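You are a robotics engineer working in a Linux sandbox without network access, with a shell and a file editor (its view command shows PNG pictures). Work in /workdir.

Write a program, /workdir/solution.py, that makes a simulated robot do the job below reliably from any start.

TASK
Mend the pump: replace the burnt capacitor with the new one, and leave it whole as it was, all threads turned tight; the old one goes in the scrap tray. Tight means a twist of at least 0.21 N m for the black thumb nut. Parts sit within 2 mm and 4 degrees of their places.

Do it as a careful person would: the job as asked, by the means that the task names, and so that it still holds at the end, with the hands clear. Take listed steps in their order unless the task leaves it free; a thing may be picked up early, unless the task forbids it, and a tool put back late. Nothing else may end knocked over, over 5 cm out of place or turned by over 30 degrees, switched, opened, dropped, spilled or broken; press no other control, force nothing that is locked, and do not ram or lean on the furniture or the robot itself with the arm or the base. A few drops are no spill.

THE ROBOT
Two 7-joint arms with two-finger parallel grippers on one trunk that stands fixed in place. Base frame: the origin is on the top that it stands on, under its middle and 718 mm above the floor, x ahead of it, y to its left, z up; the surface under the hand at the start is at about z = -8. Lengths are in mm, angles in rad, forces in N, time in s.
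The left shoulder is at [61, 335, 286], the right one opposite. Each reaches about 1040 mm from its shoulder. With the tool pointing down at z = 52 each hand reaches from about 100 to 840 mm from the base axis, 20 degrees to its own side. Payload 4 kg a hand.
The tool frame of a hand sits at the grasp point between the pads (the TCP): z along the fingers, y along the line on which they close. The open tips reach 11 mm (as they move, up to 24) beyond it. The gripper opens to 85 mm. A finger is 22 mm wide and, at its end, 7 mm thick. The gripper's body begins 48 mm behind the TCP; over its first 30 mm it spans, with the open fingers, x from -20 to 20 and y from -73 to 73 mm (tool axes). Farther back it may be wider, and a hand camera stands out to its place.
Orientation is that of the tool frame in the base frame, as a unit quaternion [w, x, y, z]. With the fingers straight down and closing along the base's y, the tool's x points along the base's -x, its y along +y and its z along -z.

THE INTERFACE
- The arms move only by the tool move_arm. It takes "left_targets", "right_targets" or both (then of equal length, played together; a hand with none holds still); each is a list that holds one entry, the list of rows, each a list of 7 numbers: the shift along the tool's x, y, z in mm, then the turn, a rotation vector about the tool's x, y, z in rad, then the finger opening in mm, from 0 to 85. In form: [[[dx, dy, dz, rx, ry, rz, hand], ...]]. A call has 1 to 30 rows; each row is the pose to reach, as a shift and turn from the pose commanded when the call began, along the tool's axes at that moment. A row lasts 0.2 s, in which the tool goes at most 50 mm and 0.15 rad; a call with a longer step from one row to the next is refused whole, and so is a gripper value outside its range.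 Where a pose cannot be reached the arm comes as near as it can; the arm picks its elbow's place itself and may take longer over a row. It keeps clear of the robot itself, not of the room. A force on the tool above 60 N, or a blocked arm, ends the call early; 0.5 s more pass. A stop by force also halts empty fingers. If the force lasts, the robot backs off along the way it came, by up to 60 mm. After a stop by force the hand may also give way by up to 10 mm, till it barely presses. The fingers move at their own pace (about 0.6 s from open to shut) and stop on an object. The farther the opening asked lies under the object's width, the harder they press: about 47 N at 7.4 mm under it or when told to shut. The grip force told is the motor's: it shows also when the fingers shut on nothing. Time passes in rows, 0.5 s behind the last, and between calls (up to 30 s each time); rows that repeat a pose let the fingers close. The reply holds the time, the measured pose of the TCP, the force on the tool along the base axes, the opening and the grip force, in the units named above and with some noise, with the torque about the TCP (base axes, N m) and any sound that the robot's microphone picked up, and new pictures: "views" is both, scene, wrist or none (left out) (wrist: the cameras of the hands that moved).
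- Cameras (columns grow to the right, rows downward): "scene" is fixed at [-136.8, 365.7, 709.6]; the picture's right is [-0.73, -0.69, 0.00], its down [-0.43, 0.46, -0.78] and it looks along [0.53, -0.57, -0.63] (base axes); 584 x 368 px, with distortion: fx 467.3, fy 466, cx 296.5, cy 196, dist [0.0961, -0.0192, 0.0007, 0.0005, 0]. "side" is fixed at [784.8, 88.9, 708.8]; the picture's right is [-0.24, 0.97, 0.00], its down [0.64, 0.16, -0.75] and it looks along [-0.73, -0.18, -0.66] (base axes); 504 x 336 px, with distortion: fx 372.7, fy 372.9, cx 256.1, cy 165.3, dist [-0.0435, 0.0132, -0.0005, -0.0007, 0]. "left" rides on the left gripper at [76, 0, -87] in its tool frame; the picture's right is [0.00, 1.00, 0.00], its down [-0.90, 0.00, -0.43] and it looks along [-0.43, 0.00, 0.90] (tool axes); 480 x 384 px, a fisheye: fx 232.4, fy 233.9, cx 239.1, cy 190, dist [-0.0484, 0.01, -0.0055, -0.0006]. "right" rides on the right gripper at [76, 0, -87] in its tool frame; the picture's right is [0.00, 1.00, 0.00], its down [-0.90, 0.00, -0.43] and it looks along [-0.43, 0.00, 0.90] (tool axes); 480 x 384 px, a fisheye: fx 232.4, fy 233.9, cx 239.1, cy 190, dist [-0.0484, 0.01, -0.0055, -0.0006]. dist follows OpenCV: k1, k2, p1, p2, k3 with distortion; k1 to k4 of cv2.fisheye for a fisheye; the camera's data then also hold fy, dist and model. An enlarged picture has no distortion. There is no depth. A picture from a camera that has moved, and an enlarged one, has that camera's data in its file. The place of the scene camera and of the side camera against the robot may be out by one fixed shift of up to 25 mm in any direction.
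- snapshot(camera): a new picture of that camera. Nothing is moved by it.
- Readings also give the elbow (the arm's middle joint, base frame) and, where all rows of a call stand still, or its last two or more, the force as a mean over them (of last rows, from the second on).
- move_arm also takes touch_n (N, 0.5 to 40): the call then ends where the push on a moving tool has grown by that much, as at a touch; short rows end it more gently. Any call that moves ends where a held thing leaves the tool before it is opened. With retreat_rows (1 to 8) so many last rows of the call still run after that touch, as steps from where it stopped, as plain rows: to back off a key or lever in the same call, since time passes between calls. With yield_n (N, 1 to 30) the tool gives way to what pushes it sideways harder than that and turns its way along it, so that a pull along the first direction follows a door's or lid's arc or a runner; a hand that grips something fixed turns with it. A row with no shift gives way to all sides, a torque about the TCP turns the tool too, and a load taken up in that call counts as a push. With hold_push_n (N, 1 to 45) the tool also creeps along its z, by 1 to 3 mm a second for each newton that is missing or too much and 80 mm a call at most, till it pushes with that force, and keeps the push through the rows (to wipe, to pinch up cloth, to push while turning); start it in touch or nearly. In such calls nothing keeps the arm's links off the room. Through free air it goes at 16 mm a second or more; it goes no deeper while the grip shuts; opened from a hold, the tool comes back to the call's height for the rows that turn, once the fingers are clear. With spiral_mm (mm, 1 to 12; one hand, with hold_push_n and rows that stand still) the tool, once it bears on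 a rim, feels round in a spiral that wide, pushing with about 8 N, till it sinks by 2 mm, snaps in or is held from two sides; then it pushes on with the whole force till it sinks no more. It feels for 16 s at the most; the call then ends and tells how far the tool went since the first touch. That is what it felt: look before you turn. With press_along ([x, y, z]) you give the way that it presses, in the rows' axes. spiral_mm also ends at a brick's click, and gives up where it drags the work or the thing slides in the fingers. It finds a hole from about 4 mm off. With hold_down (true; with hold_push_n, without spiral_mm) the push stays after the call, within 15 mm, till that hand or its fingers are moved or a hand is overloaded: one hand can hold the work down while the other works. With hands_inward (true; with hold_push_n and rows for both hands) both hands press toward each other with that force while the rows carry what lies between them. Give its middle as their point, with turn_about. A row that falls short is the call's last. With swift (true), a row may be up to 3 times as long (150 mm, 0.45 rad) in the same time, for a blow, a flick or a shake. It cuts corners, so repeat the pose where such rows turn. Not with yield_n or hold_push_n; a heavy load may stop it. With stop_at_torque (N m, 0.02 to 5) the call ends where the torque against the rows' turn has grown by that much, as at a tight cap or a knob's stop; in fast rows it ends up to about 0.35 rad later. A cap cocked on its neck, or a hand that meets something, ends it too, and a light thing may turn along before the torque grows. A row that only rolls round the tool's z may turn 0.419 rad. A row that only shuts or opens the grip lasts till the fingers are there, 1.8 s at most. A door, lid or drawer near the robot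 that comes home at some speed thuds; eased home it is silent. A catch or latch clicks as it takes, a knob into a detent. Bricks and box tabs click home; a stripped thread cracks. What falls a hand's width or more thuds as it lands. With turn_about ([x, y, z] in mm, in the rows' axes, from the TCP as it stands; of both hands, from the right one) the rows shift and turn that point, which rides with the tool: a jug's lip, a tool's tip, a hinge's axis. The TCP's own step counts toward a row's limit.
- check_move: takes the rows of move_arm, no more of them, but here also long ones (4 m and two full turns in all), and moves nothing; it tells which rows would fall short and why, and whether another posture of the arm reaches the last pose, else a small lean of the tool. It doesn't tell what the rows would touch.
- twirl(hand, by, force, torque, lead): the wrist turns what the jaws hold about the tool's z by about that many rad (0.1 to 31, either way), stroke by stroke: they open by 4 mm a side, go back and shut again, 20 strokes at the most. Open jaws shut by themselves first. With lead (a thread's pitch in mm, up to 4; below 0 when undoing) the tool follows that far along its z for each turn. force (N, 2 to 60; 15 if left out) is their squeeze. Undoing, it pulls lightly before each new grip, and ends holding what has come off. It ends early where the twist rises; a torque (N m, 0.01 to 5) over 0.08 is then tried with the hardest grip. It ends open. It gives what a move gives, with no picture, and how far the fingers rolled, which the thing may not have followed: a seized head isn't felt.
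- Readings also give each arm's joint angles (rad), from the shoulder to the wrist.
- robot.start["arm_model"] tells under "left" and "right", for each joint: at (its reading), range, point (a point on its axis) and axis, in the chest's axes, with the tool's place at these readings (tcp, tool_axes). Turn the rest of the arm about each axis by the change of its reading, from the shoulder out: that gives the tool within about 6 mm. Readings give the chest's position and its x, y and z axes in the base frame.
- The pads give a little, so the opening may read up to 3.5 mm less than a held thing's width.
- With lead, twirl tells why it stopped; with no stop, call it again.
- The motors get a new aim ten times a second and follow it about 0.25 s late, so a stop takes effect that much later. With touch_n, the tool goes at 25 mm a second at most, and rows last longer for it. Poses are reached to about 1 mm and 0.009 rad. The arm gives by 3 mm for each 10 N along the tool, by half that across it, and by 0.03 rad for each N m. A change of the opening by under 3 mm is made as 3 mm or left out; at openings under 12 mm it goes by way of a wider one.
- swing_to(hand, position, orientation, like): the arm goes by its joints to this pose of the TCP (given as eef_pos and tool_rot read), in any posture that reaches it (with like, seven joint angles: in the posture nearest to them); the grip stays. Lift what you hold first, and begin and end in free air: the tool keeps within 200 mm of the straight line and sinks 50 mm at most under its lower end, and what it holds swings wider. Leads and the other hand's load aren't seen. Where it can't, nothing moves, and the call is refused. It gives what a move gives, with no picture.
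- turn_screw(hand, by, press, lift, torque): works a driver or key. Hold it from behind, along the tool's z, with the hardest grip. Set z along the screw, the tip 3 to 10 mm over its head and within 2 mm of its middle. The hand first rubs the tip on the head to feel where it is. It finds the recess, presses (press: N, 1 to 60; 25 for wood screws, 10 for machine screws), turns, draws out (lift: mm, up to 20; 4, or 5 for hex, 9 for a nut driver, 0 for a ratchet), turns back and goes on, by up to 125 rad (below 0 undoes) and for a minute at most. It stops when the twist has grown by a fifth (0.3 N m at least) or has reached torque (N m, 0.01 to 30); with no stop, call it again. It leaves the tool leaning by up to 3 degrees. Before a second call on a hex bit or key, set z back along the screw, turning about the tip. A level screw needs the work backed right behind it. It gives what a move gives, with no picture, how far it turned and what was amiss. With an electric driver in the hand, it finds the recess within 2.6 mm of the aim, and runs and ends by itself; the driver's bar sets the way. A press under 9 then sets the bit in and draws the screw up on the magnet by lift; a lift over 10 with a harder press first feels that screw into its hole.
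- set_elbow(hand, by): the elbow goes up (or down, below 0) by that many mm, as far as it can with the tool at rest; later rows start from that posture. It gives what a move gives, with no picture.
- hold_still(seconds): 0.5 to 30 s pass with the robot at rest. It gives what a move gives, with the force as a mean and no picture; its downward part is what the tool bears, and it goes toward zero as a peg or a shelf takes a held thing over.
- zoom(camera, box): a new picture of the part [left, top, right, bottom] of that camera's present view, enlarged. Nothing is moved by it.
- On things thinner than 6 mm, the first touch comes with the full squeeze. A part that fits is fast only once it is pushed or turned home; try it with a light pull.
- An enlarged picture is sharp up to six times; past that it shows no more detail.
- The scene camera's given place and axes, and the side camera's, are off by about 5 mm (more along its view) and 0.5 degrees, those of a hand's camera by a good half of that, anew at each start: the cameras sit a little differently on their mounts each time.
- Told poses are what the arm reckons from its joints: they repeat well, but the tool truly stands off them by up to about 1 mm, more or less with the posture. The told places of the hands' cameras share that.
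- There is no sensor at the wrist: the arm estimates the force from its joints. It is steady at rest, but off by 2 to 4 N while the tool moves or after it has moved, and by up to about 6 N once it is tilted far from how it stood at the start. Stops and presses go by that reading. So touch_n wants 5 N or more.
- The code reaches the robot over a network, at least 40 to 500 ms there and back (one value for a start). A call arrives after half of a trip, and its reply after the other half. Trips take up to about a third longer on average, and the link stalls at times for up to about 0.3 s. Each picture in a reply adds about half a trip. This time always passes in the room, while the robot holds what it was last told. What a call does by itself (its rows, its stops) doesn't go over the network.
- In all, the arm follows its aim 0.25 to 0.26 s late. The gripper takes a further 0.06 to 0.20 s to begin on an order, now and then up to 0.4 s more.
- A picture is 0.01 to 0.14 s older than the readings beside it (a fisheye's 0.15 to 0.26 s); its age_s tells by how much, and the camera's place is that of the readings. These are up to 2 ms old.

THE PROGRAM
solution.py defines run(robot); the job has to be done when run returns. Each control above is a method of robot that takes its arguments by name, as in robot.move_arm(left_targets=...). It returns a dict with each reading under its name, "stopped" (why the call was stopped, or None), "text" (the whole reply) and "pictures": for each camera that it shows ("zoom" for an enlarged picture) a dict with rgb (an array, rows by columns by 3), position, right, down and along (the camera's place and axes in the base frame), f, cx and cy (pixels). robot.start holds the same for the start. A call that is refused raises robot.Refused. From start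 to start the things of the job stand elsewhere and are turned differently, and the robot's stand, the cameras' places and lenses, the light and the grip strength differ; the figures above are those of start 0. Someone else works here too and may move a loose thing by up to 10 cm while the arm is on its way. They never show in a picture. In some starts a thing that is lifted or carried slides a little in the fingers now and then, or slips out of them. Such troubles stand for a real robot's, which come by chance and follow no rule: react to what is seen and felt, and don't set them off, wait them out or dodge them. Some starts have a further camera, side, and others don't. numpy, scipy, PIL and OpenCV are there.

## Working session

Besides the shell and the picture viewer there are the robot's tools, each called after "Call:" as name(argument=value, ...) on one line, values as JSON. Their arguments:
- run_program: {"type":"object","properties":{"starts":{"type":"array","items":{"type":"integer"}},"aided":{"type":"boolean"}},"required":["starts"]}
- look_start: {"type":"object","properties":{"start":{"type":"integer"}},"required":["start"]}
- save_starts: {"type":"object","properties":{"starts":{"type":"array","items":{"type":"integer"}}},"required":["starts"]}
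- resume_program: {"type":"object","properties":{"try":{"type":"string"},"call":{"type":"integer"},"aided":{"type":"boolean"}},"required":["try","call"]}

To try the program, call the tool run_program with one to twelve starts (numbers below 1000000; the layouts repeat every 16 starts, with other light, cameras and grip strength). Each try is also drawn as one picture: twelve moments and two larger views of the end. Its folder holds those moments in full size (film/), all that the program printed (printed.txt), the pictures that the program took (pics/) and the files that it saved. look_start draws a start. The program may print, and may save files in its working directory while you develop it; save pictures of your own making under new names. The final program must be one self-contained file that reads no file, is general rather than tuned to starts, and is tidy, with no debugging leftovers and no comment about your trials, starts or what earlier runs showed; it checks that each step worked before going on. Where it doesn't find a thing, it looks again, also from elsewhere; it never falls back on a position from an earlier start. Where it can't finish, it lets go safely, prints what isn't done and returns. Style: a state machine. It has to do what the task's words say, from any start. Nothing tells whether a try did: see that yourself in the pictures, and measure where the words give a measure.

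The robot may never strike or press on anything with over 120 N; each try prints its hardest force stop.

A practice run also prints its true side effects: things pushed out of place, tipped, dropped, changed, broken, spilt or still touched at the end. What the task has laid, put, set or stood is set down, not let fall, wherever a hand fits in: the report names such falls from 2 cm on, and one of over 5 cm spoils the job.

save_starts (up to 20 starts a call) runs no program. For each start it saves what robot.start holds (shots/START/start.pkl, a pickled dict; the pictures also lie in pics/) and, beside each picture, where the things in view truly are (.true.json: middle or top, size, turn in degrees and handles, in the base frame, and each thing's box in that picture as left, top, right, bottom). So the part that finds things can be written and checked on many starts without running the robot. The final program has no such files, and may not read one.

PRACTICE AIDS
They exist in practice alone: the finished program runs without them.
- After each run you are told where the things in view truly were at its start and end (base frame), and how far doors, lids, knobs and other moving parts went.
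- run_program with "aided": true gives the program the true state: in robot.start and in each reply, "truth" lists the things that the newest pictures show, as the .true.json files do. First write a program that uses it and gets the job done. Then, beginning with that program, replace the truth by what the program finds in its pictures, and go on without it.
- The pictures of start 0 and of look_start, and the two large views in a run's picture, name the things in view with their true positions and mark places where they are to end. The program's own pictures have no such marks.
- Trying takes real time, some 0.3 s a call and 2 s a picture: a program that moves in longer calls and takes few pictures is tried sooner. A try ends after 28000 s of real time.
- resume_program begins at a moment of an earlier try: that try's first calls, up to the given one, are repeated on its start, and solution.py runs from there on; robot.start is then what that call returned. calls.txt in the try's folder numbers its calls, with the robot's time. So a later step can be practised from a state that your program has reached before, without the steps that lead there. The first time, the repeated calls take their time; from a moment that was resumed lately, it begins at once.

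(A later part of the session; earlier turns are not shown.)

```bash
cd /workdir; cat src/80_job.py
```

```text
# ---------------------------------------------------------------- the job

TIGHT = 0.32        # N m asked of the last turn, well over the 0.21 N m that count as tight
HOLD_DOWN = 35.0    # N on the board while the old capacitor is pulled
ON_THE_PUMP = ("nut", "cover", "stud", *CANS)


class Job(Bench):
    """Each state does one step, checks it and names the next state."""

    def __init__(self, robot):
        super().__init__(robot)
        self.done, self.failures, self.trouble = set(), collections.Counter(), None

    def work(self, state="survey"):
        while state:
            self.rig.whim = 5.0 * self.failures[state]
            try:
                state = getattr(self, state)()
            except Trouble as trouble:
                print(f"{state}: {trouble}")
                self.trouble = trouble
                self.failures[state] += 1
                state = "recover" if self.failures[state] < 6 and sum(self.failures.values()) < 20 else "give_up"

    def next_step(self):
        """The state that follows from what is on the pump and in the hands."""
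        arm, closing = self.holder, "new" in self.fitted
        for state in ("survey", "measure"):
            if state not in self.done:
                return state
        if arm.holds == "nut":
            return "start_nut" if closing and arm.grasp[2, 2] < -0.99 else "park_nut"
        if arm.holds == "cover":
            return "fit_cover" if closing else "park_cover"
        if arm.holds == "old":
            return "scrap_old"
        if arm.holds == "new":
            return "check_blades" if arm is self.main and arm.grasp[2, 2] < -0.85 else "relay_new"
        if closing:
            return "tighten" if "nut" in self.fitted else "take_nut" if "cover" in self.fitted else "take_cover"
        for name, state in (("nut", "unscrew"), ("cover", "take_cover"), ("old", "pull_old")):
            if name in self.fitted:
                return state
        return "pick_new" if "check_tray" in self.done else "pick_old"

    @property
    def holder(self):
        return self.helper if self.helper.holds else self.main

    # -- when a step has failed

    def recover(self):
        """Brings the hands into free air, sees what they still hold, and looks for what is missing."""
        lost = self.trouble.name if isinstance(self.trouble, Missing) else None
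        if lost:
            self.misses.append((lost, self.middle(lost)))
        for arm in (self.helper, self.main):
            if arm.holds and (not arm.squeezes or arm.width < arm.held_width - 3):
                lost, arm.holds, arm.load = arm.holds, None, ()
                self.note_fall(lost, arm.pose @ arm.grasp)
            elif arm.holds in self.fitted or (arm.holds and arm.holds == arm.other.holds):
                self.let_go(arm)
            self.back_off(arm)
            if arm.holds:
                self.check_grasp(arm)
        if lost:
            self.search(lost)
        elif isinstance(self.trouble, Barred) and not self.holder.holds and self.helper.eye.correction.any():
            self.main, self.helper = self.helper, self.main
        return self.next_step()

    def give_up(self):
        for arm in self.rig.arms:
            for self.rig.whim in (0, 10, 20):
                with contextlib.suppress(Trouble):
                    if arm.holds in self.fitted:
                        self.let_go(arm)
                    self.back_off(arm)
                    if arm.holds and arm.squeezes:
                        self.check_grasp(arm)
                        self.park(arm, leeway=8 + self.rig.whim)
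                    self.rest(arm)
        steps = {"the old capacitor is not in the scrap tray": "check_tray" in self.done,
                 "the new capacitor is not fitted": "new" in self.fitted,
                 "the cover is not on": "cover" in self.fitted,
                 "the nut is not tight": "tighten" in self.done}
        print("Not done:", "; ".join(step for step, done in steps.items() if not done) or "the hands are not at rest")

    # -- finding everything

    def survey(self):
        self.rig.table, again = -5.0, self.failures["survey"]
        offset = 70 * heading(2.0 * again) * bool(again)
        self.rest(self.main)
        for arm in (self.helper, self.main):
            for x, y, yaw, lean in ((260, 130, math.pi, 0), (330, 40, 0, 0), (230, 140, 0, -0.35), (380, 560, 0, 0)):
                T = downward(offset * (y < 500) + (x, y * arm.side, 420), yaw)
                with contextlib.suppress(Barred):
                    arm.travel([T @ spin(lean * Y), T @ spin(0.6 * Z), T @ spin(-0.6 * Z)], 85)
                    self.views.append(arm.eye.look())
        self.find_pump()
        points = landmarks(self.views)
        points = points[(np.abs(points[:, 2] - 140) < 125) & (self.rig.distance(points, ("leaflet",)) > 30)]
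        leaflet = find_leaflet(points, self.rig.table)
        if leaflet is not None:
            self.note("leaflet", leaflet)
            self.footprints += list(apply(leaflet, oblong(0 * X, 0.9 * LEAFLET_WIDTH, 0))[:, :2])
        for name in ("tray", "block", "new"):
            height = self.rig.table + (CAN_RADIUS if name == "new" else LOOKS[name][1][2])
            for T in self.sightings(name, self.views, height)[:1]:
                self.note(name, T)
                self.footprints += list((self.middle(name) + ring(LOOKS[name][3] / 2, n=8))[:, :2])
        for name in ("tray", "new") + ("leaflet", "block") * (not again):
            if name not in self.places:
                raise Trouble(f"the {name} is nowhere to be seen")
        self.done.add("survey")
        return "measure"

    def find_pump(self):
        """Looks closer at what may be the cover until the warning sign turns up."""
        for T in self.sightings("cover", self.views, self.rig.table + PUMP_HEIGHT):
            point = apply(T, COVER_MIDDLE * X)
            arm = self.looker(point)
            with contextlib.suppress(Barred):
                self.face(arm, point, (230, 280), 0)
                cover = level_cover(arm.eye.zoom(point, 80), point[2], self.size, 8.0)
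                if cover is not None:
                    self.footprints += list(apply(cover, oblong(-10 * X, 220, 108))[:, :2])
                    return self.note_pump(cover)
        raise Trouble("the pump is nowhere to be seen")

    def ease(self, arm):
        """How well the arm can do the work at the pump and the tray, with the other arm helping."""
        pump, new = self.places["pump"], self.places["new"]
        places, costs = scrap_places(self.places["tray"], self.size)
        tasks = [(arm, *cover_grasps(pump, self.size)), (arm, nut_grasps(pump, self.size), 0),
                 (arm, *self.pulling_grasps(arm)), (arm, places @ top_grasps(np.eye(4), self.size)[0][0], costs / 3)]
        tasks += [(arm.other, *lying_grasps(can, self.size, "foot")[:2]) for can in (new, reversed_can(new, self.size))]
        ratings = [(hand.rate(poses, 45, ("tray", "table", *ON_THE_PUMP)) - costs).max() for hand, poses, costs in tasks]
        return np.maximum(ratings, [-150] * 4 + [-30] * 2).sum()

    def measure(self):
        """Each hand looks at the warning sign from all round, to learn its camera's place and the pump's."""
        self.helper, self.main = sorted(self.rig.arms, key=self.ease)
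        for arm in (self.helper, self.main):
            self.rest(arm.other)
            if not self.circle(arm) and (arm is self.main or not self.failures["measure"]):
                raise Missing("cover")
        self.done.add("measure")
        return "unscrew"

    def circle(self, arm):
        """Tells whether the hand saw the sign well enough."""
        def sign():
            return apply(self.places["pump"], SIGN.mean(0) * self.size)

        axes = downward(sign() + 60 * Z, 0)
        axes = (axes @ spin(-arm.chain.solve(axes)[0][0, 6] * arm.chain.sense * Z))[:3, :3]
        order, sights, miss = arm.chain.sense * (-1 if arm.joints[6] > 0 else 1), [], np.inf
        for roll, height, lean in ((-2.4, 170, 0 * X), (-1.6, 100, 0.4 * Y), (-0.8, 60, 0 * X), (-0.5, 75, -0.4 * X),
                                   (0.3, 75, 0.4 * X), (0.8, 60, 0 * X), (1.6, 75, -0.3 * Y), (2.4, 60, 0 * X)):
            away = np.cross(unit(sign() - arm.chain.shoulder), Z)
            ways = list(itertools.product((0, 50, 100), (0, 0.35, 0.7, 1.0, -0.35)))
            poses = [pose(sign(), turn(slant * away) @ axes) @ spin(roll * order * Z) @ spin(lean) @ shift(z=-height - more)
                     for more, slant in ways]
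            try:
                arm.travel(arm.ranked(poses, 85, np.abs(ways) @ (0.2, 40), back=0), 85)
            except Barred:
                continue
            view = arm.eye.zoom(sign(), 45)
            corners = sign_near(view, self.places["pump"], self.size)
            if corners is not None:
                sights.append((view, corners))
            if corners is not None and len(sights) > 1:
                cover, size, miss = calibrate(arm.eye, sights, self.places["pump"], self.size)
                if miss < 1.2:
                    self.size, self.rig.table = size, cover[2, 3] - PUMP_HEIGHT * size
                    self.note_pump(cover)
        if len(sights) < 5 or miss > 1.2:
            arm.eye.correction = np.zeros(6)
        return arm.eye.correction.any()

    # -- opening the pump

    def for_turning(self, poses, way, room=1.5):
        """Of the tool poses at the nut, those first that leave the wrist room to turn that way."""
        chain = self.main.chain
        costs = 6 * np.abs(chain.solve(poses)[0][:, 6] + room * way * chain.sense)
        return self.main.ranked(poses, 45, costs, ON_THE_PUMP)

    def nut_height(self, view):
        """How far over the cover the view shows the nut on the stud."""
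        pump = self.places["pump"]
        nut, found = self.fit("nut", [view], pump @ shift(z=3), [0.3, 0.3, 3, 0.01, 0.01, 0.2], 2)
        if found < PLAIN - 0.1:
            raise Trouble("the nut is not to be seen on the stud")
        return nut[2, 3] - pump[2, 3]

    def reach_nut(self, way):
        """Brings the open hand round the nut on the stud."""
        arm = self.main
        self.see_cover(arm, self.for_turning(nut_grasps(self.places["pump"], self.size), way)[0])
        nut = self.places["pump"] @ shift(z=np.clip(self.nut_height(arm.eye.zoom(self.middle("nut"), 30)) - 1, 0, 7))
        self.reach(arm, self.for_turning(nut_grasps(nut, self.size), way)[0], 45)

    def unscrew(self):
        arm = self.main
        self.reach_nut(-1)
        for _ in range(8):
            if "come off" in arm.act("twirl", by=-25.0, force=25.0, lead=-1.0, torque=0.7)["text"]:
                break
        else:
            raise Trouble("the nut does not come off")
        self.fitted.remove("nut")
        self.hold(arm, "nut", inverse(nut_grasps(np.eye(4), self.size)[0]))
        arm.opening = 0.0
        arm.advance(-25)
        self.check_grasp(arm)
        return "park_nut"

    def park_nut(self):
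        self.park(self.holder)
        return self.next_step()

    def take_cover(self):
        """From the pump or from the table; from there, with the hold that is known to suit the pump."""
        arm = self.main

        def grasps():
            poses, costs = cover_grasps(self.places["cover"], self.size)
            costs = costs - arm.rate(cover_grasps(self.places["pump"], self.size)[0], 75, ON_THE_PUMP).clip(-100)
            return arm.ranked(poses, 75, costs, ("cover", "stud", *CANS))

        self.see_cover(arm, grasps()[0])
        self.reach(arm, grasps()[0], 75)
        self.take(arm, "cover", COVER_WIDTH * self.size, 5.0)
        arm.rise(12, 3)
        self.fitted.discard("cover")
        arm.rise((COVER_HEIGHT + STUD_HEIGHT) * self.size + 4, 12)
        return self.next_step()

    def park_cover(self):
        self.park(self.holder)
        return self.next_step()

    # -- the old capacitor

    def press_approaches(self, arm):
        poses, costs = presses(self.places["pump"], self.size)
        return shift(z=6) @ arm.ranked(poses, 0, costs, ("nut", "cover") * ("cover" in self.fitted), 45, True) @ shift(z=-45)

    def pulling_grasps(self, arm):
        """Grasps of the old capacitor and their costs, which are high if the other hand then has no way to the board."""
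        poses, costs = top_grasps(self.socket, self.size)
        ratings = arm.rate(poses, 44, ON_THE_PUMP) - costs
        for i in np.argsort(-ratings)[:min(4, np.isfinite(ratings).sum())]:
            with arm.supposed_at(poses[i], 30), arm.other.supposed_at(self.rests(arm.other)[0], 0), contextlib.suppress(Barred):
                arm.other.way(self.press_approaches(arm.other), 0, ON_THE_PUMP)
                costs[i] -= 100
                break
        return poses, costs + 100

    def hold_down(self):
        """The helper presses on the board, for the pump is light enough to come up with the capacitor."""
        arm = self.helper
        arm.grip(0)
        T = arm.travel(self.press_approaches(arm), within=1.0) @ shift(z=45)
        if arm.meets(T, 12) or not arm.feel(shift(z=-20) @ T, 1.5, 9):
            raise Trouble("the helping hand does not find the board")
        arm.play([arm.aim] * 8, hold_push_n=HOLD_DOWN, hold_down=True, press_along=(-arm.aim[2, :3]).tolist())
        return T

    def pull_old(self):
        arm = self.main
        self.rest(arm.other)
        poses, costs = self.pulling_grasps(arm)
        grasp = inverse(self.socket) @ arm.travel(arm.ranked(poses, 44, costs, ("old", "stud")) @ shift(z=-55), 85)
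        self.see(arm, "pump", 60)
        self.reach(arm, self.socket @ grasp @ shift(z=55), 44)
        self.take(arm, "old", 2 * CAN_RADIUS * self.size)
        press = self.hold_down()
        seated, unloaded = arm.aim, arm.reading("wrist_force")[2]
        arm.rise(26, 2)
        if arm.reading("wrist_force")[2] < unloaded - 10:
            arm.go(seated, step=2)
            raise Trouble("the old capacitor does not come out")
        self.fitted.remove("old")
        self.helper.go(press, step=5)
        self.helper.advance(-45)
        arm.rise(60, 15)
        self.rest(self.helper)
        return "scrap_old"

    def see_tray(self, arm):
        self.face(arm, self.middle("tray"), (130, 200), 70)
        self.see(arm, "tray", 130)

    def scrap_old(self):
        arm = self.holder
        self.see_tray(arm)
        places, costs = scrap_places(self.places["tray"], self.size)
        if abs(arm.grasp[2, 2]) < 0.7:
            places, costs = np.array([self.places["tray"] @ lying(18 * Z, yaw) for yaw in ROLLS]) @ self.upside(arm), 0
        self.lower(arm, arm.ranked(places @ inverse(arm.grasp), 45, costs, ("tray", "table")))
        return "check_tray"

    def check_tray(self):
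        arm = self.looker(self.middle("tray"))
        self.see_tray(arm)
        view = arm.eye.zoom(self.middle("tray"), 70)
        inside = apply(self.places["tray"], np.mgrid[-36:37:2, -32:33:2, 16:17].reshape(3, -1).T)
        if not np.diff(np.nanpercentile(sample(brownness(view), view.project(inside)), [35, 94])) > 0.17:
            raise Missing("old")
        self.done.add("check_tray")
        return "pick_new"

    def pick_old(self):
        if np.linalg.norm((self.middle("old") - self.middle("tray"))[:2]) < 35:
            self.done.add("check_tray")
        else:
            self.pick("old", [(arm, "across", 0) for arm in self.rig.arms])
        return self.next_step()

    # -- the new capacitor

    def pick(self, name, ways):
        """Picks a lying capacitor up in the best of the ways (arm, kind of grasp, cost); tells the kind."""
        arm, options, ignore = self.looker(self.middle(name)), [], (name, "table")
        self.face(arm, self.middle(name))
        self.see(arm, name, 50)
        for arm, way, cost in ways:
            poses, costs, width = lying_grasps(self.places[name], self.size, way)
            options.append(((arm.rate(poses, width + 14, ignore) - costs).max() - cost, arm, way, poses, costs, width))
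        _, arm, way, poses, costs, width = max(options, key=lambda option: option[0] + self.rig.whim * self.rig.dice.random())
        self.rest(arm.other)
        can, T = self.places[name], arm.travel(arm.ranked(poses, width + 14, costs, ignore) @ shift(z=-60), width + 14)
        seen, found = self.fit(name, [arm.eye.zoom(self.middle(name), 45)], can, [2, 2, 2, 0.02, 0.02, 1e-4], 5)
        if found < PLAIN - 0.15:
            raise Missing(name)
        self.note(name, seen)
        self.reach(arm, pose((seen - can)[:3, 3]) @ T @ shift(z=60), width + 14, back=45)
        self.take(arm, name, width)
        arm.advance(-60, 15)
        self.check_grasp(arm)
        return way

    def pick_new(self):
        ways = [(arm, way, cost) for arm in self.rig.arms for way, cost in (("across", 25), ("ends", 35))]
        return "hand_over" if self.pick("new", [(self.helper, "foot", 0), *ways]) == "foot" else "relay_new"

    def relay_new(self):
        """Lays the capacitor where the helper can take it by its foot."""
        arm = self.holder
        self.rest(arm.other)
        spots, costs = self.free_spots(self.helper, self.middle("pump") * (1, 0.5, 1) + 80 * X, 120)
        cans = np.array([lying(spot + CAN_RADIUS * self.size * Z, yaw) for spot in spots for yaw in ROLLS])
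        grasps, grasp_costs, width = lying_grasps(cans[0], self.size, "foot")
        foot = inverse(cans[0]) @ grasps[grasp_costs.argmin()]
        costs = np.repeat(costs, len(ROLLS)) - self.helper.rate(cans @ foot, width + 14, ("table",))
        self.lower(arm, arm.ranked(cans @ self.upside(arm) @ inverse(arm.grasp), arm.width + 14, costs, ("table",)))
        return "pick_new"

    def meetings(self, offer, grasps):
        """Poses of the capacitor in mid-air, the best first, that suit the helper at offer and the main hand at one
        of the grasps; both are given in the capacitor's frame."""
        level = inverse(frame((0, 0, 0), Z, offer[:3, 2]))
        places = np.array(list(itertools.product((200, 270, 340, 410), (-200, -100, 0, 100, 200), (170, 250, 330))))
        cans, costs = [], []
        for place, safe in zip(places, self.inland(places) > 0):
            for azimuth, lean, roll in itertools.product((1.1, 1.57, 2.0), (0.7, 1.0), (0, 0.4, -0.4)):
                axis = math.sin(lean) * heading(azimuth * self.main.side) + math.cos(lean) * Z
                cans.append(frame(place, axis, -Z) @ spin(roll * Z) @ level)
                costs.append(0.03 * place[2] + 5 * abs(roll) + 10 * (not safe))
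        costs = costs - self.main.rate(np.array(cans)[:, None] @ grasps, 50, back=90).reshape(len(cans), -1).max(1)
        return self.helper.ranked(np.array(cans) @ offer, 50, costs, back=90) @ inverse(offer)

    def read_blades(self, arm, views):
        """Puts the roll of the capacitor in the hand right, by views that are given in the hand's frame."""
        rolled, plain = fit_blades(views, arm.grasp, self.size)
        if plain < 0.33:
            raise Trouble("the capacitor's blades are not to be seen")
        arm.grasp = rolled

    def hand_over(self):
        giver, taker = self.helper, self.main
        poses, costs = top_grasps(self.socket, self.size)
        grasps = np.array([spin(roll * Z) for roll in (0, math.pi)]) @ inverse(self.socket) @ taker.ranked(poses, 44, costs, ("stud",))[0]
        self.read_blades(giver, [giver.eye.zoom(apply(giver.pose @ giver.grasp, 10 * Z), 35).within(giver.pose)])
        giver.travel(self.meetings(inverse(giver.grasp), grasps) @ inverse(giver.grasp))
        self.check_grasp(giver)
        can = giver.pose @ giver.grasp
        grasp = inverse(can) @ taker.travel(taker.ranked(can @ grasps, 50, back=90) @ shift(z=-85), 50) @ shift(z=85)
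        taker.go(can @ grasp @ shift(z=-35))
        can, found = self.fit("new", [taker.eye.zoom(apply(can, 25 * Z), 40)], can, [2, 2, 2, 0.02, 0.02, 1e-4], 6)
        if found < PLAIN - 0.15:
            raise Trouble("the new capacitor is not to be seen in the helping hand")
        self.places["new"] = can
        taker.go(can @ grasp @ shift(z=-28), within=0.7)
        if taker.meets(can @ grasp):
            raise Trouble("the hands met")
        self.take(taker, "new", 2 * CAN_RADIUS * self.size)
        giver.holds, giver.load = None, ()
        giver.grip(55)
        giver.advance(-60)
        return "check_blades"

    def check_blades(self):
        """The helper looks from two sides at the blades of the capacitor in the main hand."""
        arm, looker, views = self.main, self.helper, []
        stance = frame(55 * X - 35 * Z, -X, -Z)
        grasps = np.array([spin(roll * Z) for roll in ROLLS]) @ inverse(arm.grasp)
        if gap(looker.pose, arm.pose)[0] > 200:
            can = self.meetings(stance, grasps)[0]
            arm.travel(arm.ranked(can @ grasps, 50, back=0))
        else:
            can = arm.pose @ arm.grasp
            can = frame(can[:3, 3], can[:3, 2], -looker.pose[:3, 2])
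        looker.travel(looker.ranked([can @ spin(roll * Z) @ stance for roll in (0, 0.4, -0.4)], 70, np.arange(3), back=0), 70)
        for wanted in (0, 1.0):
            toward = (inverse(arm.pose @ arm.grasp) @ looker.pose)[:3, 3]
            rolls = wrap(bearing(toward) + np.array([wanted, -wanted, wanted + math.pi, math.pi - wanted]))
            poses = [arm.pose @ arm.grasp @ spin(roll * Z) @ inverse(arm.grasp) for roll in rolls]
            with contextlib.suppress(Barred):
                arm.travel(arm.ranked(poses, 40, 5 * np.abs(rolls), back=0, other=True))
            views.append(looker.eye.zoom(apply(arm.pose @ arm.grasp, 15 * Z), 38).within(arm.pose))
        if not self.check_grasp(arm, views):
            raise Trouble("the new capacitor is not to be seen in the hand")
        self.read_blades(arm, views)
        return "plug_in"

    def plug_in(self):
        arm, depth = self.main, BLADE_LENGTH * self.size

        def homes():
            poses = np.array([self.socket @ spin(roll * Z) @ inverse(arm.grasp) for roll in (0, math.pi)])
            return arm.ranked(poses, 40, 3 * poses[:, :3, 0] @ self.socket[:3, 0], ("stud", "pump"))

        def snapped():
            return any("snap" in sound for sound in self.rig.heard)

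        home = inverse(self.socket) @ homes()[0] @ arm.grasp
        self.peer(arm, self.middle("pump"), self.socket @ home @ inverse(arm.grasp), 35, 135)
        self.see(arm, "pump", 60)
        arm.travel(shift(z=75) @ self.socket @ home @ inverse(arm.grasp))
        self.check_slide(arm)
        T = self.socket @ home @ inverse(arm.grasp)
        self.rig.heard.clear()
        arm.seat(T, depth, depth - 2.5, 1.0)
        for force in (32.0, 40.0):
            if not snapped():
                arm.feel(shift(*(arm.pose - T)[:2, 3], -22) @ T, 1.0, force)
        if not snapped():
            arm.play([arm.aim] * 10, hold_push_n=45.0, press_along=(-arm.aim[2, :3]).tolist())
        if not (snapped() or (arm.pose[2, 3] < T[2, 3] + 2 and arm.tug())):
            raise Trouble("the new capacitor does not go home")
        self.let_go(arm)
        self.fitted.add("new")
        arm.advance(-55)
        return "take_cover"

    # -- closing the pump

    def fit_cover(self):
        arm, lift = self.main, (COVER_HEIGHT + STUD_HEIGHT) * self.size
        self.peer(arm, self.middle("pump"), self.places["pump"] @ inverse(arm.grasp), 85, 150)
        self.see(arm, "pump", 60)
        pump = self.places["pump"]
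        arm.travel(shift(z=lift + 25) @ pump @ inverse(arm.grasp))
        if not self.check_grasp(arm):
            return "park_cover"
        T = pump @ inverse(arm.grasp)
        arm.go(shift(z=lift + 5) @ T, within=0.7)
        if arm.meets(shift(z=18) @ T, 9):
            raise Trouble("the cover meets something on its way down")
        arm.seat(T, 13.0, 2.2, 0.8)
        self.let_go(arm)
        arm.advance(-50)
        self.note("cover", pump)
        self.see_cover(arm, T)
        distance, angle = gap(self.places["cover"], pump)
        if distance > 3 or angle > 0.03:
            raise Trouble("the cover does not sit on the pump")
        self.fitted.add("cover")
        return "take_nut"

    def take_nut(self):
        arm = self.main

        def grasps():
            return arm.ranked(nut_grasps(self.places["nut"], self.size), 50, ignore=("nut", "table"))

        self.peer(arm, self.middle("nut"), grasps()[0], 10, 60)
        self.see(arm, "nut", 35)
        self.reach(arm, grasps()[0], 50)
        self.take(arm, "nut", NUT_WIDTH * self.size)
        arm.advance(-50, 15)
        return "start_nut"

    def start_nut(self):
        """Gives the nut its first turn without letting go, and tries with a light pull whether it has caught."""
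        arm, rim = self.main, STUD_HEIGHT * self.size

        def homes():
            return self.for_turning(np.array([self.places["pump"] @ spin(roll * Z) @ inverse(arm.grasp) for roll in ROLLS]), 1, 2.4)

        self.see_cover(arm, homes()[0])
        home = shift(z=-40) @ arm.travel(shift(z=40) @ homes()) @ arm.grasp
        if not self.check_grasp(arm) or arm.grasp[2, 2] > -0.995:
            return "park_nut"
        T = home @ inverse(arm.grasp)
        arm.go(shift(z=rim + 4) @ T, step=15, within=0.4)
        if not arm.feel(shift(z=-3) @ T, 0.8, 6):
            raise Trouble("the nut does not find the stud")
        about = arm.aim @ arm.grasp
        arm.play([about @ spin(-0.14 * k * Z) @ inverse(arm.grasp) for k in range(1, 31)], hold_push_n=6.0)
        if not arm.tug():
            raise Trouble("the nut has not caught the thread")
        self.let_go(arm)
        self.fitted.add("nut")
        return "tighten"

    def tighten(self):
        arm = self.main
        if gap(arm.pose, self.places["pump"])[0] > 45:
            self.reach_nut(1)
        for _ in range(6):
            if "torque asked for" in arm.act("twirl", by=25.0, force=25.0, lead=1.0, torque=TIGHT)["text"]:
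                break
        else:
            raise Trouble("the nut does not come tight")
        arm.grip(50)
        arm.advance(-50)
        self.see_cover(arm, arm.aim)
        if self.nut_height(arm.eye.zoom(self.middle("nut"), 30)) > 2:
            raise Trouble("the nut is not down on the cover")
        self.done.add("tighten")
        return "finish"

    def finish(self):
        for arm in self.rig.arms:
            self.rest(arm)


def run(robot):
    Job(robot).work()
```

```bash
cd /workdir; cat src/70_bench.py
```

```text
# ---------------------------------------------------------------- finding, taking and putting things

ROLLS = np.arange(12) * math.pi / 6
CANS = ("old", "new")
PLAIN = 0.45        # how much of a thing's edges has to be found

# What each thing shows from above: the quality by which it stands out, and an oblong (middle, length, width).
LOOKS = {
    "cover": (whiteness, COVER_MIDDLE * X, 98, 60),
    "pump": (whiteness, BOARD, BOARD_LENGTH, BOARD_WIDTH),
    "nut": (darkness, NUT_HEIGHT * Z, NUT_BORE, NUT_BORE),
    "new": (whiteness, 23 * Z, 52, 30),
    "old": (brownness, 23 * Z, 52, 30),
    "tray": (redness, 21 * Z, 102, 92),
    "block": (brownness, 9 * Z, 66, 66),
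}


def lying(middle, yaw):
    """The pose of a capacitor that lies with its middle there."""
    return frame(middle, heading(yaw), Z) @ shift(z=-LOOKS["new"][1][2])


class Bench:
    """Knows where the things are, and how the hands look at them, take them and put them down."""

    def __init__(self, robot):
        self.rig = Rig(robot)
        self.main, self.helper = self.rig.arms
        self.size = 1.0
        self.places, self.fitted = {}, {"nut", "cover", "old"}
        self.views, self.misses = [arm.eye.first for arm in self.rig.arms], []
        self.footprints = [point[:2] for foot in (0 * X, *(arm.chain.shoulder for arm in self.rig.arms))
                           for point in foot + ring(50, n=8)]

    # -- where things are

    @property
    def socket(self):
        return self.places["pump"] @ pose(SOCKET * self.size)

    def middle(self, name):
        return apply(self.places[name], LOOKS[name][1] * self.size)

    def note(self, name, T):
        self.places[name] = T
        self.rig.solids[name] = solids_of(name, T, 1.0 if name in ("tray", "block", "leaflet") else self.size)

    def note_pump(self, T):
        for name in ("pump", "stud", *self.fitted):
            self.note(name, self.socket if name in CANS else T)

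    def note_seen(self, name, T):
        if name == "pump" or name in self.fitted:
            self.note_pump(T)
        else:
            self.note(name, T)

    def note_fall(self, name, T):
        """Notes a thing that left the hand at T as lying on the table below."""
        foot = np.array([*T[:2, 3], self.rig.table])
        if name in self.fitted:
            self.note_pump(self.places["pump"])
        elif name in CANS:
            self.note(name, lying(foot + CAN_RADIUS * self.size * Z, 0))
        else:
            self.note(name, upright(foot + COVER_HEIGHT * self.size * (name == "cover") * Z, bearing(T[:3, 0])))

    def inland(self, points):
        """How far the points lie within the ring of things that are known to stand on the table."""
        hull = cv2.convexHull(np.float32(self.footprints))
        return np.array([cv2.pointPolygonTest(hull, (float(p[0]), float(p[1])), True) for p in points])

    # -- looking

    def rests(self, arm):
        return arm.ranked([downward([380, 560 * arm.side, 420], yaw) for yaw in ROLLS], 85)

    def rest(self, arm):
        """Takes the arm out of the other's way."""
        rests = self.rests(arm)
        if gap(arm.pose, rests[0])[0] > 30:
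            arm.travel(rests)

    def stances(self, point, heights, ahead=0.0):
        """Tool poses from which the camera sees the point, and what each costs."""
        poses, costs = [], []
        for yaw, height in itertools.product(ROLLS, heights):
            for lean in (0 * X, 0.35 * X, -0.35 * X, 0.35 * Y, -0.35 * Y, 0.7 * X, -0.7 * X, 0.7 * Y, -0.7 * Y):
                poses.append(downward(point, yaw) @ spin(lean) @ shift(x=-ahead, z=-height))
                costs.append(20 * np.linalg.norm(lean) + 0.08 * (height - heights[0]))
        poses = np.array(poses)
        sights = (poses @ self.main.eye.mount)[:, :3, 3] - point
        marks = point + sights[:, None] * np.linspace(0.25, 1, 10)[:, None]
        free = np.min([self.rig.distance(marks, (*CANS, "nut", "stud"))] + [s.distance(marks) for s in MAST], (0, 2))
        return poses, costs + 2 * np.clip(20 - free, 0, 35)

    def face(self, arm, point, heights=(70, 130, 200), ahead=15.0):
        """Brings the hand to where its camera sees the point."""
        poses, costs = self.stances(point, heights, ahead)
        self.rest(arm.other)
        arm.travel(arm.ranked(poses, 85, costs, back=0), None if arm.holds else 85)

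    def peer(self, arm, point, T, ahead, height):
        """The same for a hand that is to stay turned as in T; the point comes to lie ahead of the fingers."""
        poses = [pose(point, T[:3, :3]) @ shift(x=-ahead, z=-height - more) for more in (0, 40, 80)]
        self.rest(arm.other)
        try:
            arm.travel(arm.ranked(poses, arm.width, np.array([0, 8, 16]), back=0))
        except Barred:
            self.face(arm, point, (height, height + 60), ahead)

    def looker(self, point):
        """The hand that is best placed to look at the point."""
        poses, costs = self.stances(point, (70, 130, 200))
        return max(self.rig.arms, key=lambda arm: (arm.rate(poses, 85) - costs).max() - 20 * bool(arm.holds))

    def fit(self, name, views, T, spread, slack, pivot=None):
        return EdgeFit(name, views, T, self.size, spread, pivot).best(slack)

    def sightings(self, name, views, height=None):
        """Poses that the thing may have, by the oblongs in the views that nothing known hides; the likeliest first."""
        quality, middle, length, width = LOOKS[name]
        height = self.middle(name)[2] if height is None else height
        ignore = self.rig.solids if height > self.rig.table + 100 else (name, "tray", "block", "nut", *CANS)
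        votes = []
        for view in views:
            own = patches(view, quality(view), height, length * self.size, width * self.size)
            rays = np.linspace(own * (1, 1, 0) + height * Z, view.pose[:3, 3], 40)
            votes.append(own[self.rig.distance(rays, ignore).min(0) > -6])
        found = []
        for T, weight in candidates(votes, height, width * self.size):
            misses = sum(name == what and np.linalg.norm(T[:3, 3] - lead) < 20 for what, lead in self.misses)
            yaw = bearing(T[:3, 0]) + math.pi * (T[:3, 0] @ self.places.get(name, T)[:3, 0] < 0)
            if weight > 1.5 and np.hypot(*T[:2, 3]) < 900:
                found.append((weight * 0.5 ** misses, lying(T[:3, 3], yaw) if name in CANS
                              else upright(T[:3, 3], yaw) @ pose(-middle * self.size)))
        return [T for _, T in sorted(found, key=lambda sighting: -sighting[0])]

    def recognise(self, name, view, T):
        """The true pose of a thing that the view is to show near T, or None if it does not."""
        if name == "cover":
            cover = level_cover(view, T[2, 3], self.size, 1.5)
            if cover is not None or "cover" in self.fitted:
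                return cover
            T, found = self.fit(name, [view], T, [6, 6, 6, 0.1, 0.1, 0.1], 10)
        elif name == "pump":
            T, found = self.fit("board" if self.fitted else "socket", [view], T, [6, 6, 0.3, 1e-4, 1e-4, 0.06], 8)
        elif name == "nut":
            T, found = self.fit(name, [view], T, [6, 6, 2, 0.01, 0.01, 0.2], 10)
        elif name in CANS:
            ends = []
            for _ in range(2):
                T, found = self.fit(name, [view], frame(T[:3, 3], T[:3, 2], Z), [3, 6, 6, 0.2, 0.12, 1e-4], 10)
                ends.append((found + 0.5 * fit_blades([view], T, self.size)[1], found, T))
                T = reversed_can(T, self.size)
            _, found, T = max(ends, key=lambda end: end[0])
        else:
            return next((seen for seen in self.sightings(name, [view]) if gap(seen, T)[0] < 130), None)
        return T if found > PLAIN else None

    def see(self, arm, name, radius=45.0):
        """Notes just where the thing is, looking from where the hand is."""
        T = self.places[name]
        point = apply(T, SIGN.mean(0) * self.size) if name == "cover" else self.middle(name)
        T = self.recognise(name, arm.eye.zoom(point, radius), T)
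        if T is None:
            raise Missing(name)
        self.note_seen(name, T)

    def see_cover(self, arm, T):
        """Looks at the cover with the hand turned as in T."""
        self.peer(arm, apply(self.places["cover"], SIGN.mean(0) * self.size), T, 35 if arm.holds else 18, 75)
        self.see(arm, "cover")

    def search(self, name):
        """Looks for the thing in ever wider rings round where it was, and more closely at what may be it."""
        name = "cover" if name == "pump" and "cover" in self.fitted else name
        last, views, tried = self.middle(name), [], []
        for offset in (0 * X, *ring(80, n=4), *ring(180, n=7), None):
            if offset is None:
                views += self.views
            else:
                with contextlib.suppress(Barred):
                    arm = self.looker(last + offset)
                    self.face(arm, last + offset, (160, 240, 320), 40)
                    views.append(arm.eye.zoom(last + offset, 100 if name == "nut" else 140))
            for T in self.sightings(name, views)[:3] if views else ():
                point = apply(T, LOOKS[name][1] * self.size)
                if all(np.linalg.norm(point - lead) > 15 for lead in tried):
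                    tried.append(point)
                    with contextlib.suppress(Barred):
                        arm = self.looker(point)
                        self.face(arm, point, ahead=70 if arm.holds else 15)
                        T = self.recognise(name, arm.eye.zoom(point, 25 + LOOKS[name][2] / 2), T)
                        if T is not None:
                            return self.note_seen(name, T)
        raise Missing(name)

    # -- taking and putting

    def hold(self, arm, name, grasp):
        arm.holds, arm.grasp, arm.held_width = name, grasp, arm.width
        arm.load = balls_of(name, grasp, self.size)
        self.rig.solids.pop(name, None)

    def reach(self, arm, T, opening, back=50.0):
        """The open hand goes to the pose; it feels its way over the last stretch."""
        arm.travel(T @ shift(z=-back), opening, within=0.7)
        if arm.meets(T):
            raise Trouble(f"the {arm.name} hand met something on its way in")

    def take(self, arm, name, width, squeeze=85.0):
        """Shuts the hand on the thing, which has to be about that wide."""
        arm.grip(width - squeeze)
        if not (arm.squeezes and abs(arm.width - width) < 4.5):
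            raise Trouble(f"the {arm.name} hand has no proper hold of the {name}")
        self.hold(arm, name, inverse(arm.pose) @ self.places[name])

    def check_grasp(self, arm, views=()):
        """Looks how the load sits in the hand, also in the given views of it; tells whether it was plain to see."""
        own = arm.eye.zoom(apply(arm.pose @ arm.grasp, LOOKS[arm.holds][1]), 22 + 0.35 * LOOKS[arm.holds][2])
        roll = {"nut": 0.2, "cover": 0.02}.get(arm.holds, 0.05 * abs(arm.grasp[0, 2]) + 1e-4)
        grasp, found = self.fit(arm.holds, [own.within(arm.pose), *views], arm.grasp, [3, 1.5, 3, 0.04, 0.12, roll], 7, np.eye(4))
        if found > PLAIN - 0.05:
            self.hold(arm, arm.holds, grasp)
        return found > PLAIN - 0.05

    def let_go(self, arm, spread=12.0):
        """Opens the hand and notes where its load stays."""
        self.note(arm.holds, arm.pose @ arm.grasp)
        arm.holds, arm.load = None, ()
        arm.grip(arm.width + spread)

    def free_spots(self, arm, near, count=80):
        """The free places on the table that suit the arm best, and what each costs."""
        spots = np.array([(*(near[:2] + offset), self.rig.table)
                          for offset in np.mgrid[-390:391:30, -390:391:30].reshape(2, -1).T])
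        spots = spots[self.inland(spots) > -10]
        robot = [solid.distance(spots + 50 * Z) for solid in MAST]
        robot += [np.linalg.norm((spots - each.chain.shoulder)[:, :2], axis=1) - 70 for each in self.rig.arms]
        room = np.min([self.rig.distance(spots + 15 * Z), *robot], axis=0)
        costs = (0.04 * np.linalg.norm(spots - near, axis=1) + 0.3 * np.clip(90 - room, 0, None)
                 + 0.3 * np.clip(50 - self.inland(spots), 0, None))
        costs -= arm.rate([downward(spot + 40 * Z, 0) for spot in spots], 0, self.rig.solids, 0).clip(-25)
        best = np.argsort(costs)[:count]
        return spots[best], costs[best]

    def upside(self, arm):
        """The roll that turns a lying capacitor's held side up."""
        return inverse(frame((0, 0, 0), Z, -arm.grasp[2, :3]))

    def lower(self, arm, poses, leeway=8.0):
        """Sets the load down where the first of the tool poses with a free way puts it, and lets go once it stands."""
        T = shift(z=-45) @ arm.travel(shift(z=45) @ poses)
        if arm.meets(shift(z=leeway) @ T):
            raise Trouble(f"something is in the way of the {arm.holds}")
        if not arm.feel(shift(z=-leeway - 2) @ T):
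            raise Trouble(f"the {arm.holds} finds nothing to stand on")
        self.let_go(arm)
        arm.rise(50)

    def park(self, arm, leeway=8.0):
        """Sets the load down on a free spot near the pump."""
        spots, costs = self.free_spots(arm, self.places["pump"][:3, 3])
        if arm.holds in CANS:
            rest = lying(CAN_RADIUS * self.size * Z, 0) @ self.upside(arm)
        else:
            rest = pose(np.multiply((-COVER_MIDDLE, 0, COVER_HEIGHT), self.size * (arm.holds == "cover")))
        poses = [upright(spot, yaw) @ rest @ inverse(arm.grasp) for spot in spots for yaw in ROLLS]
        self.lower(arm, arm.ranked(poses, 85, np.repeat(costs, len(ROLLS)), ("table",), other=True)[::3], leeway)

    def back_off(self, arm):
        """Draws the hand out from among the things, a loaded one upward."""
        if not arm.holds and arm.squeezes:
            arm.grip(arm.width + 12)
        for _ in range(4):
            if arm.clearance(arm.joints, arm.width)[0] < 15:
                arm.play(line(arm.aim, shift(z=25) @ arm.aim if arm.holds else arm.aim @ shift(z=-25), 5))
```

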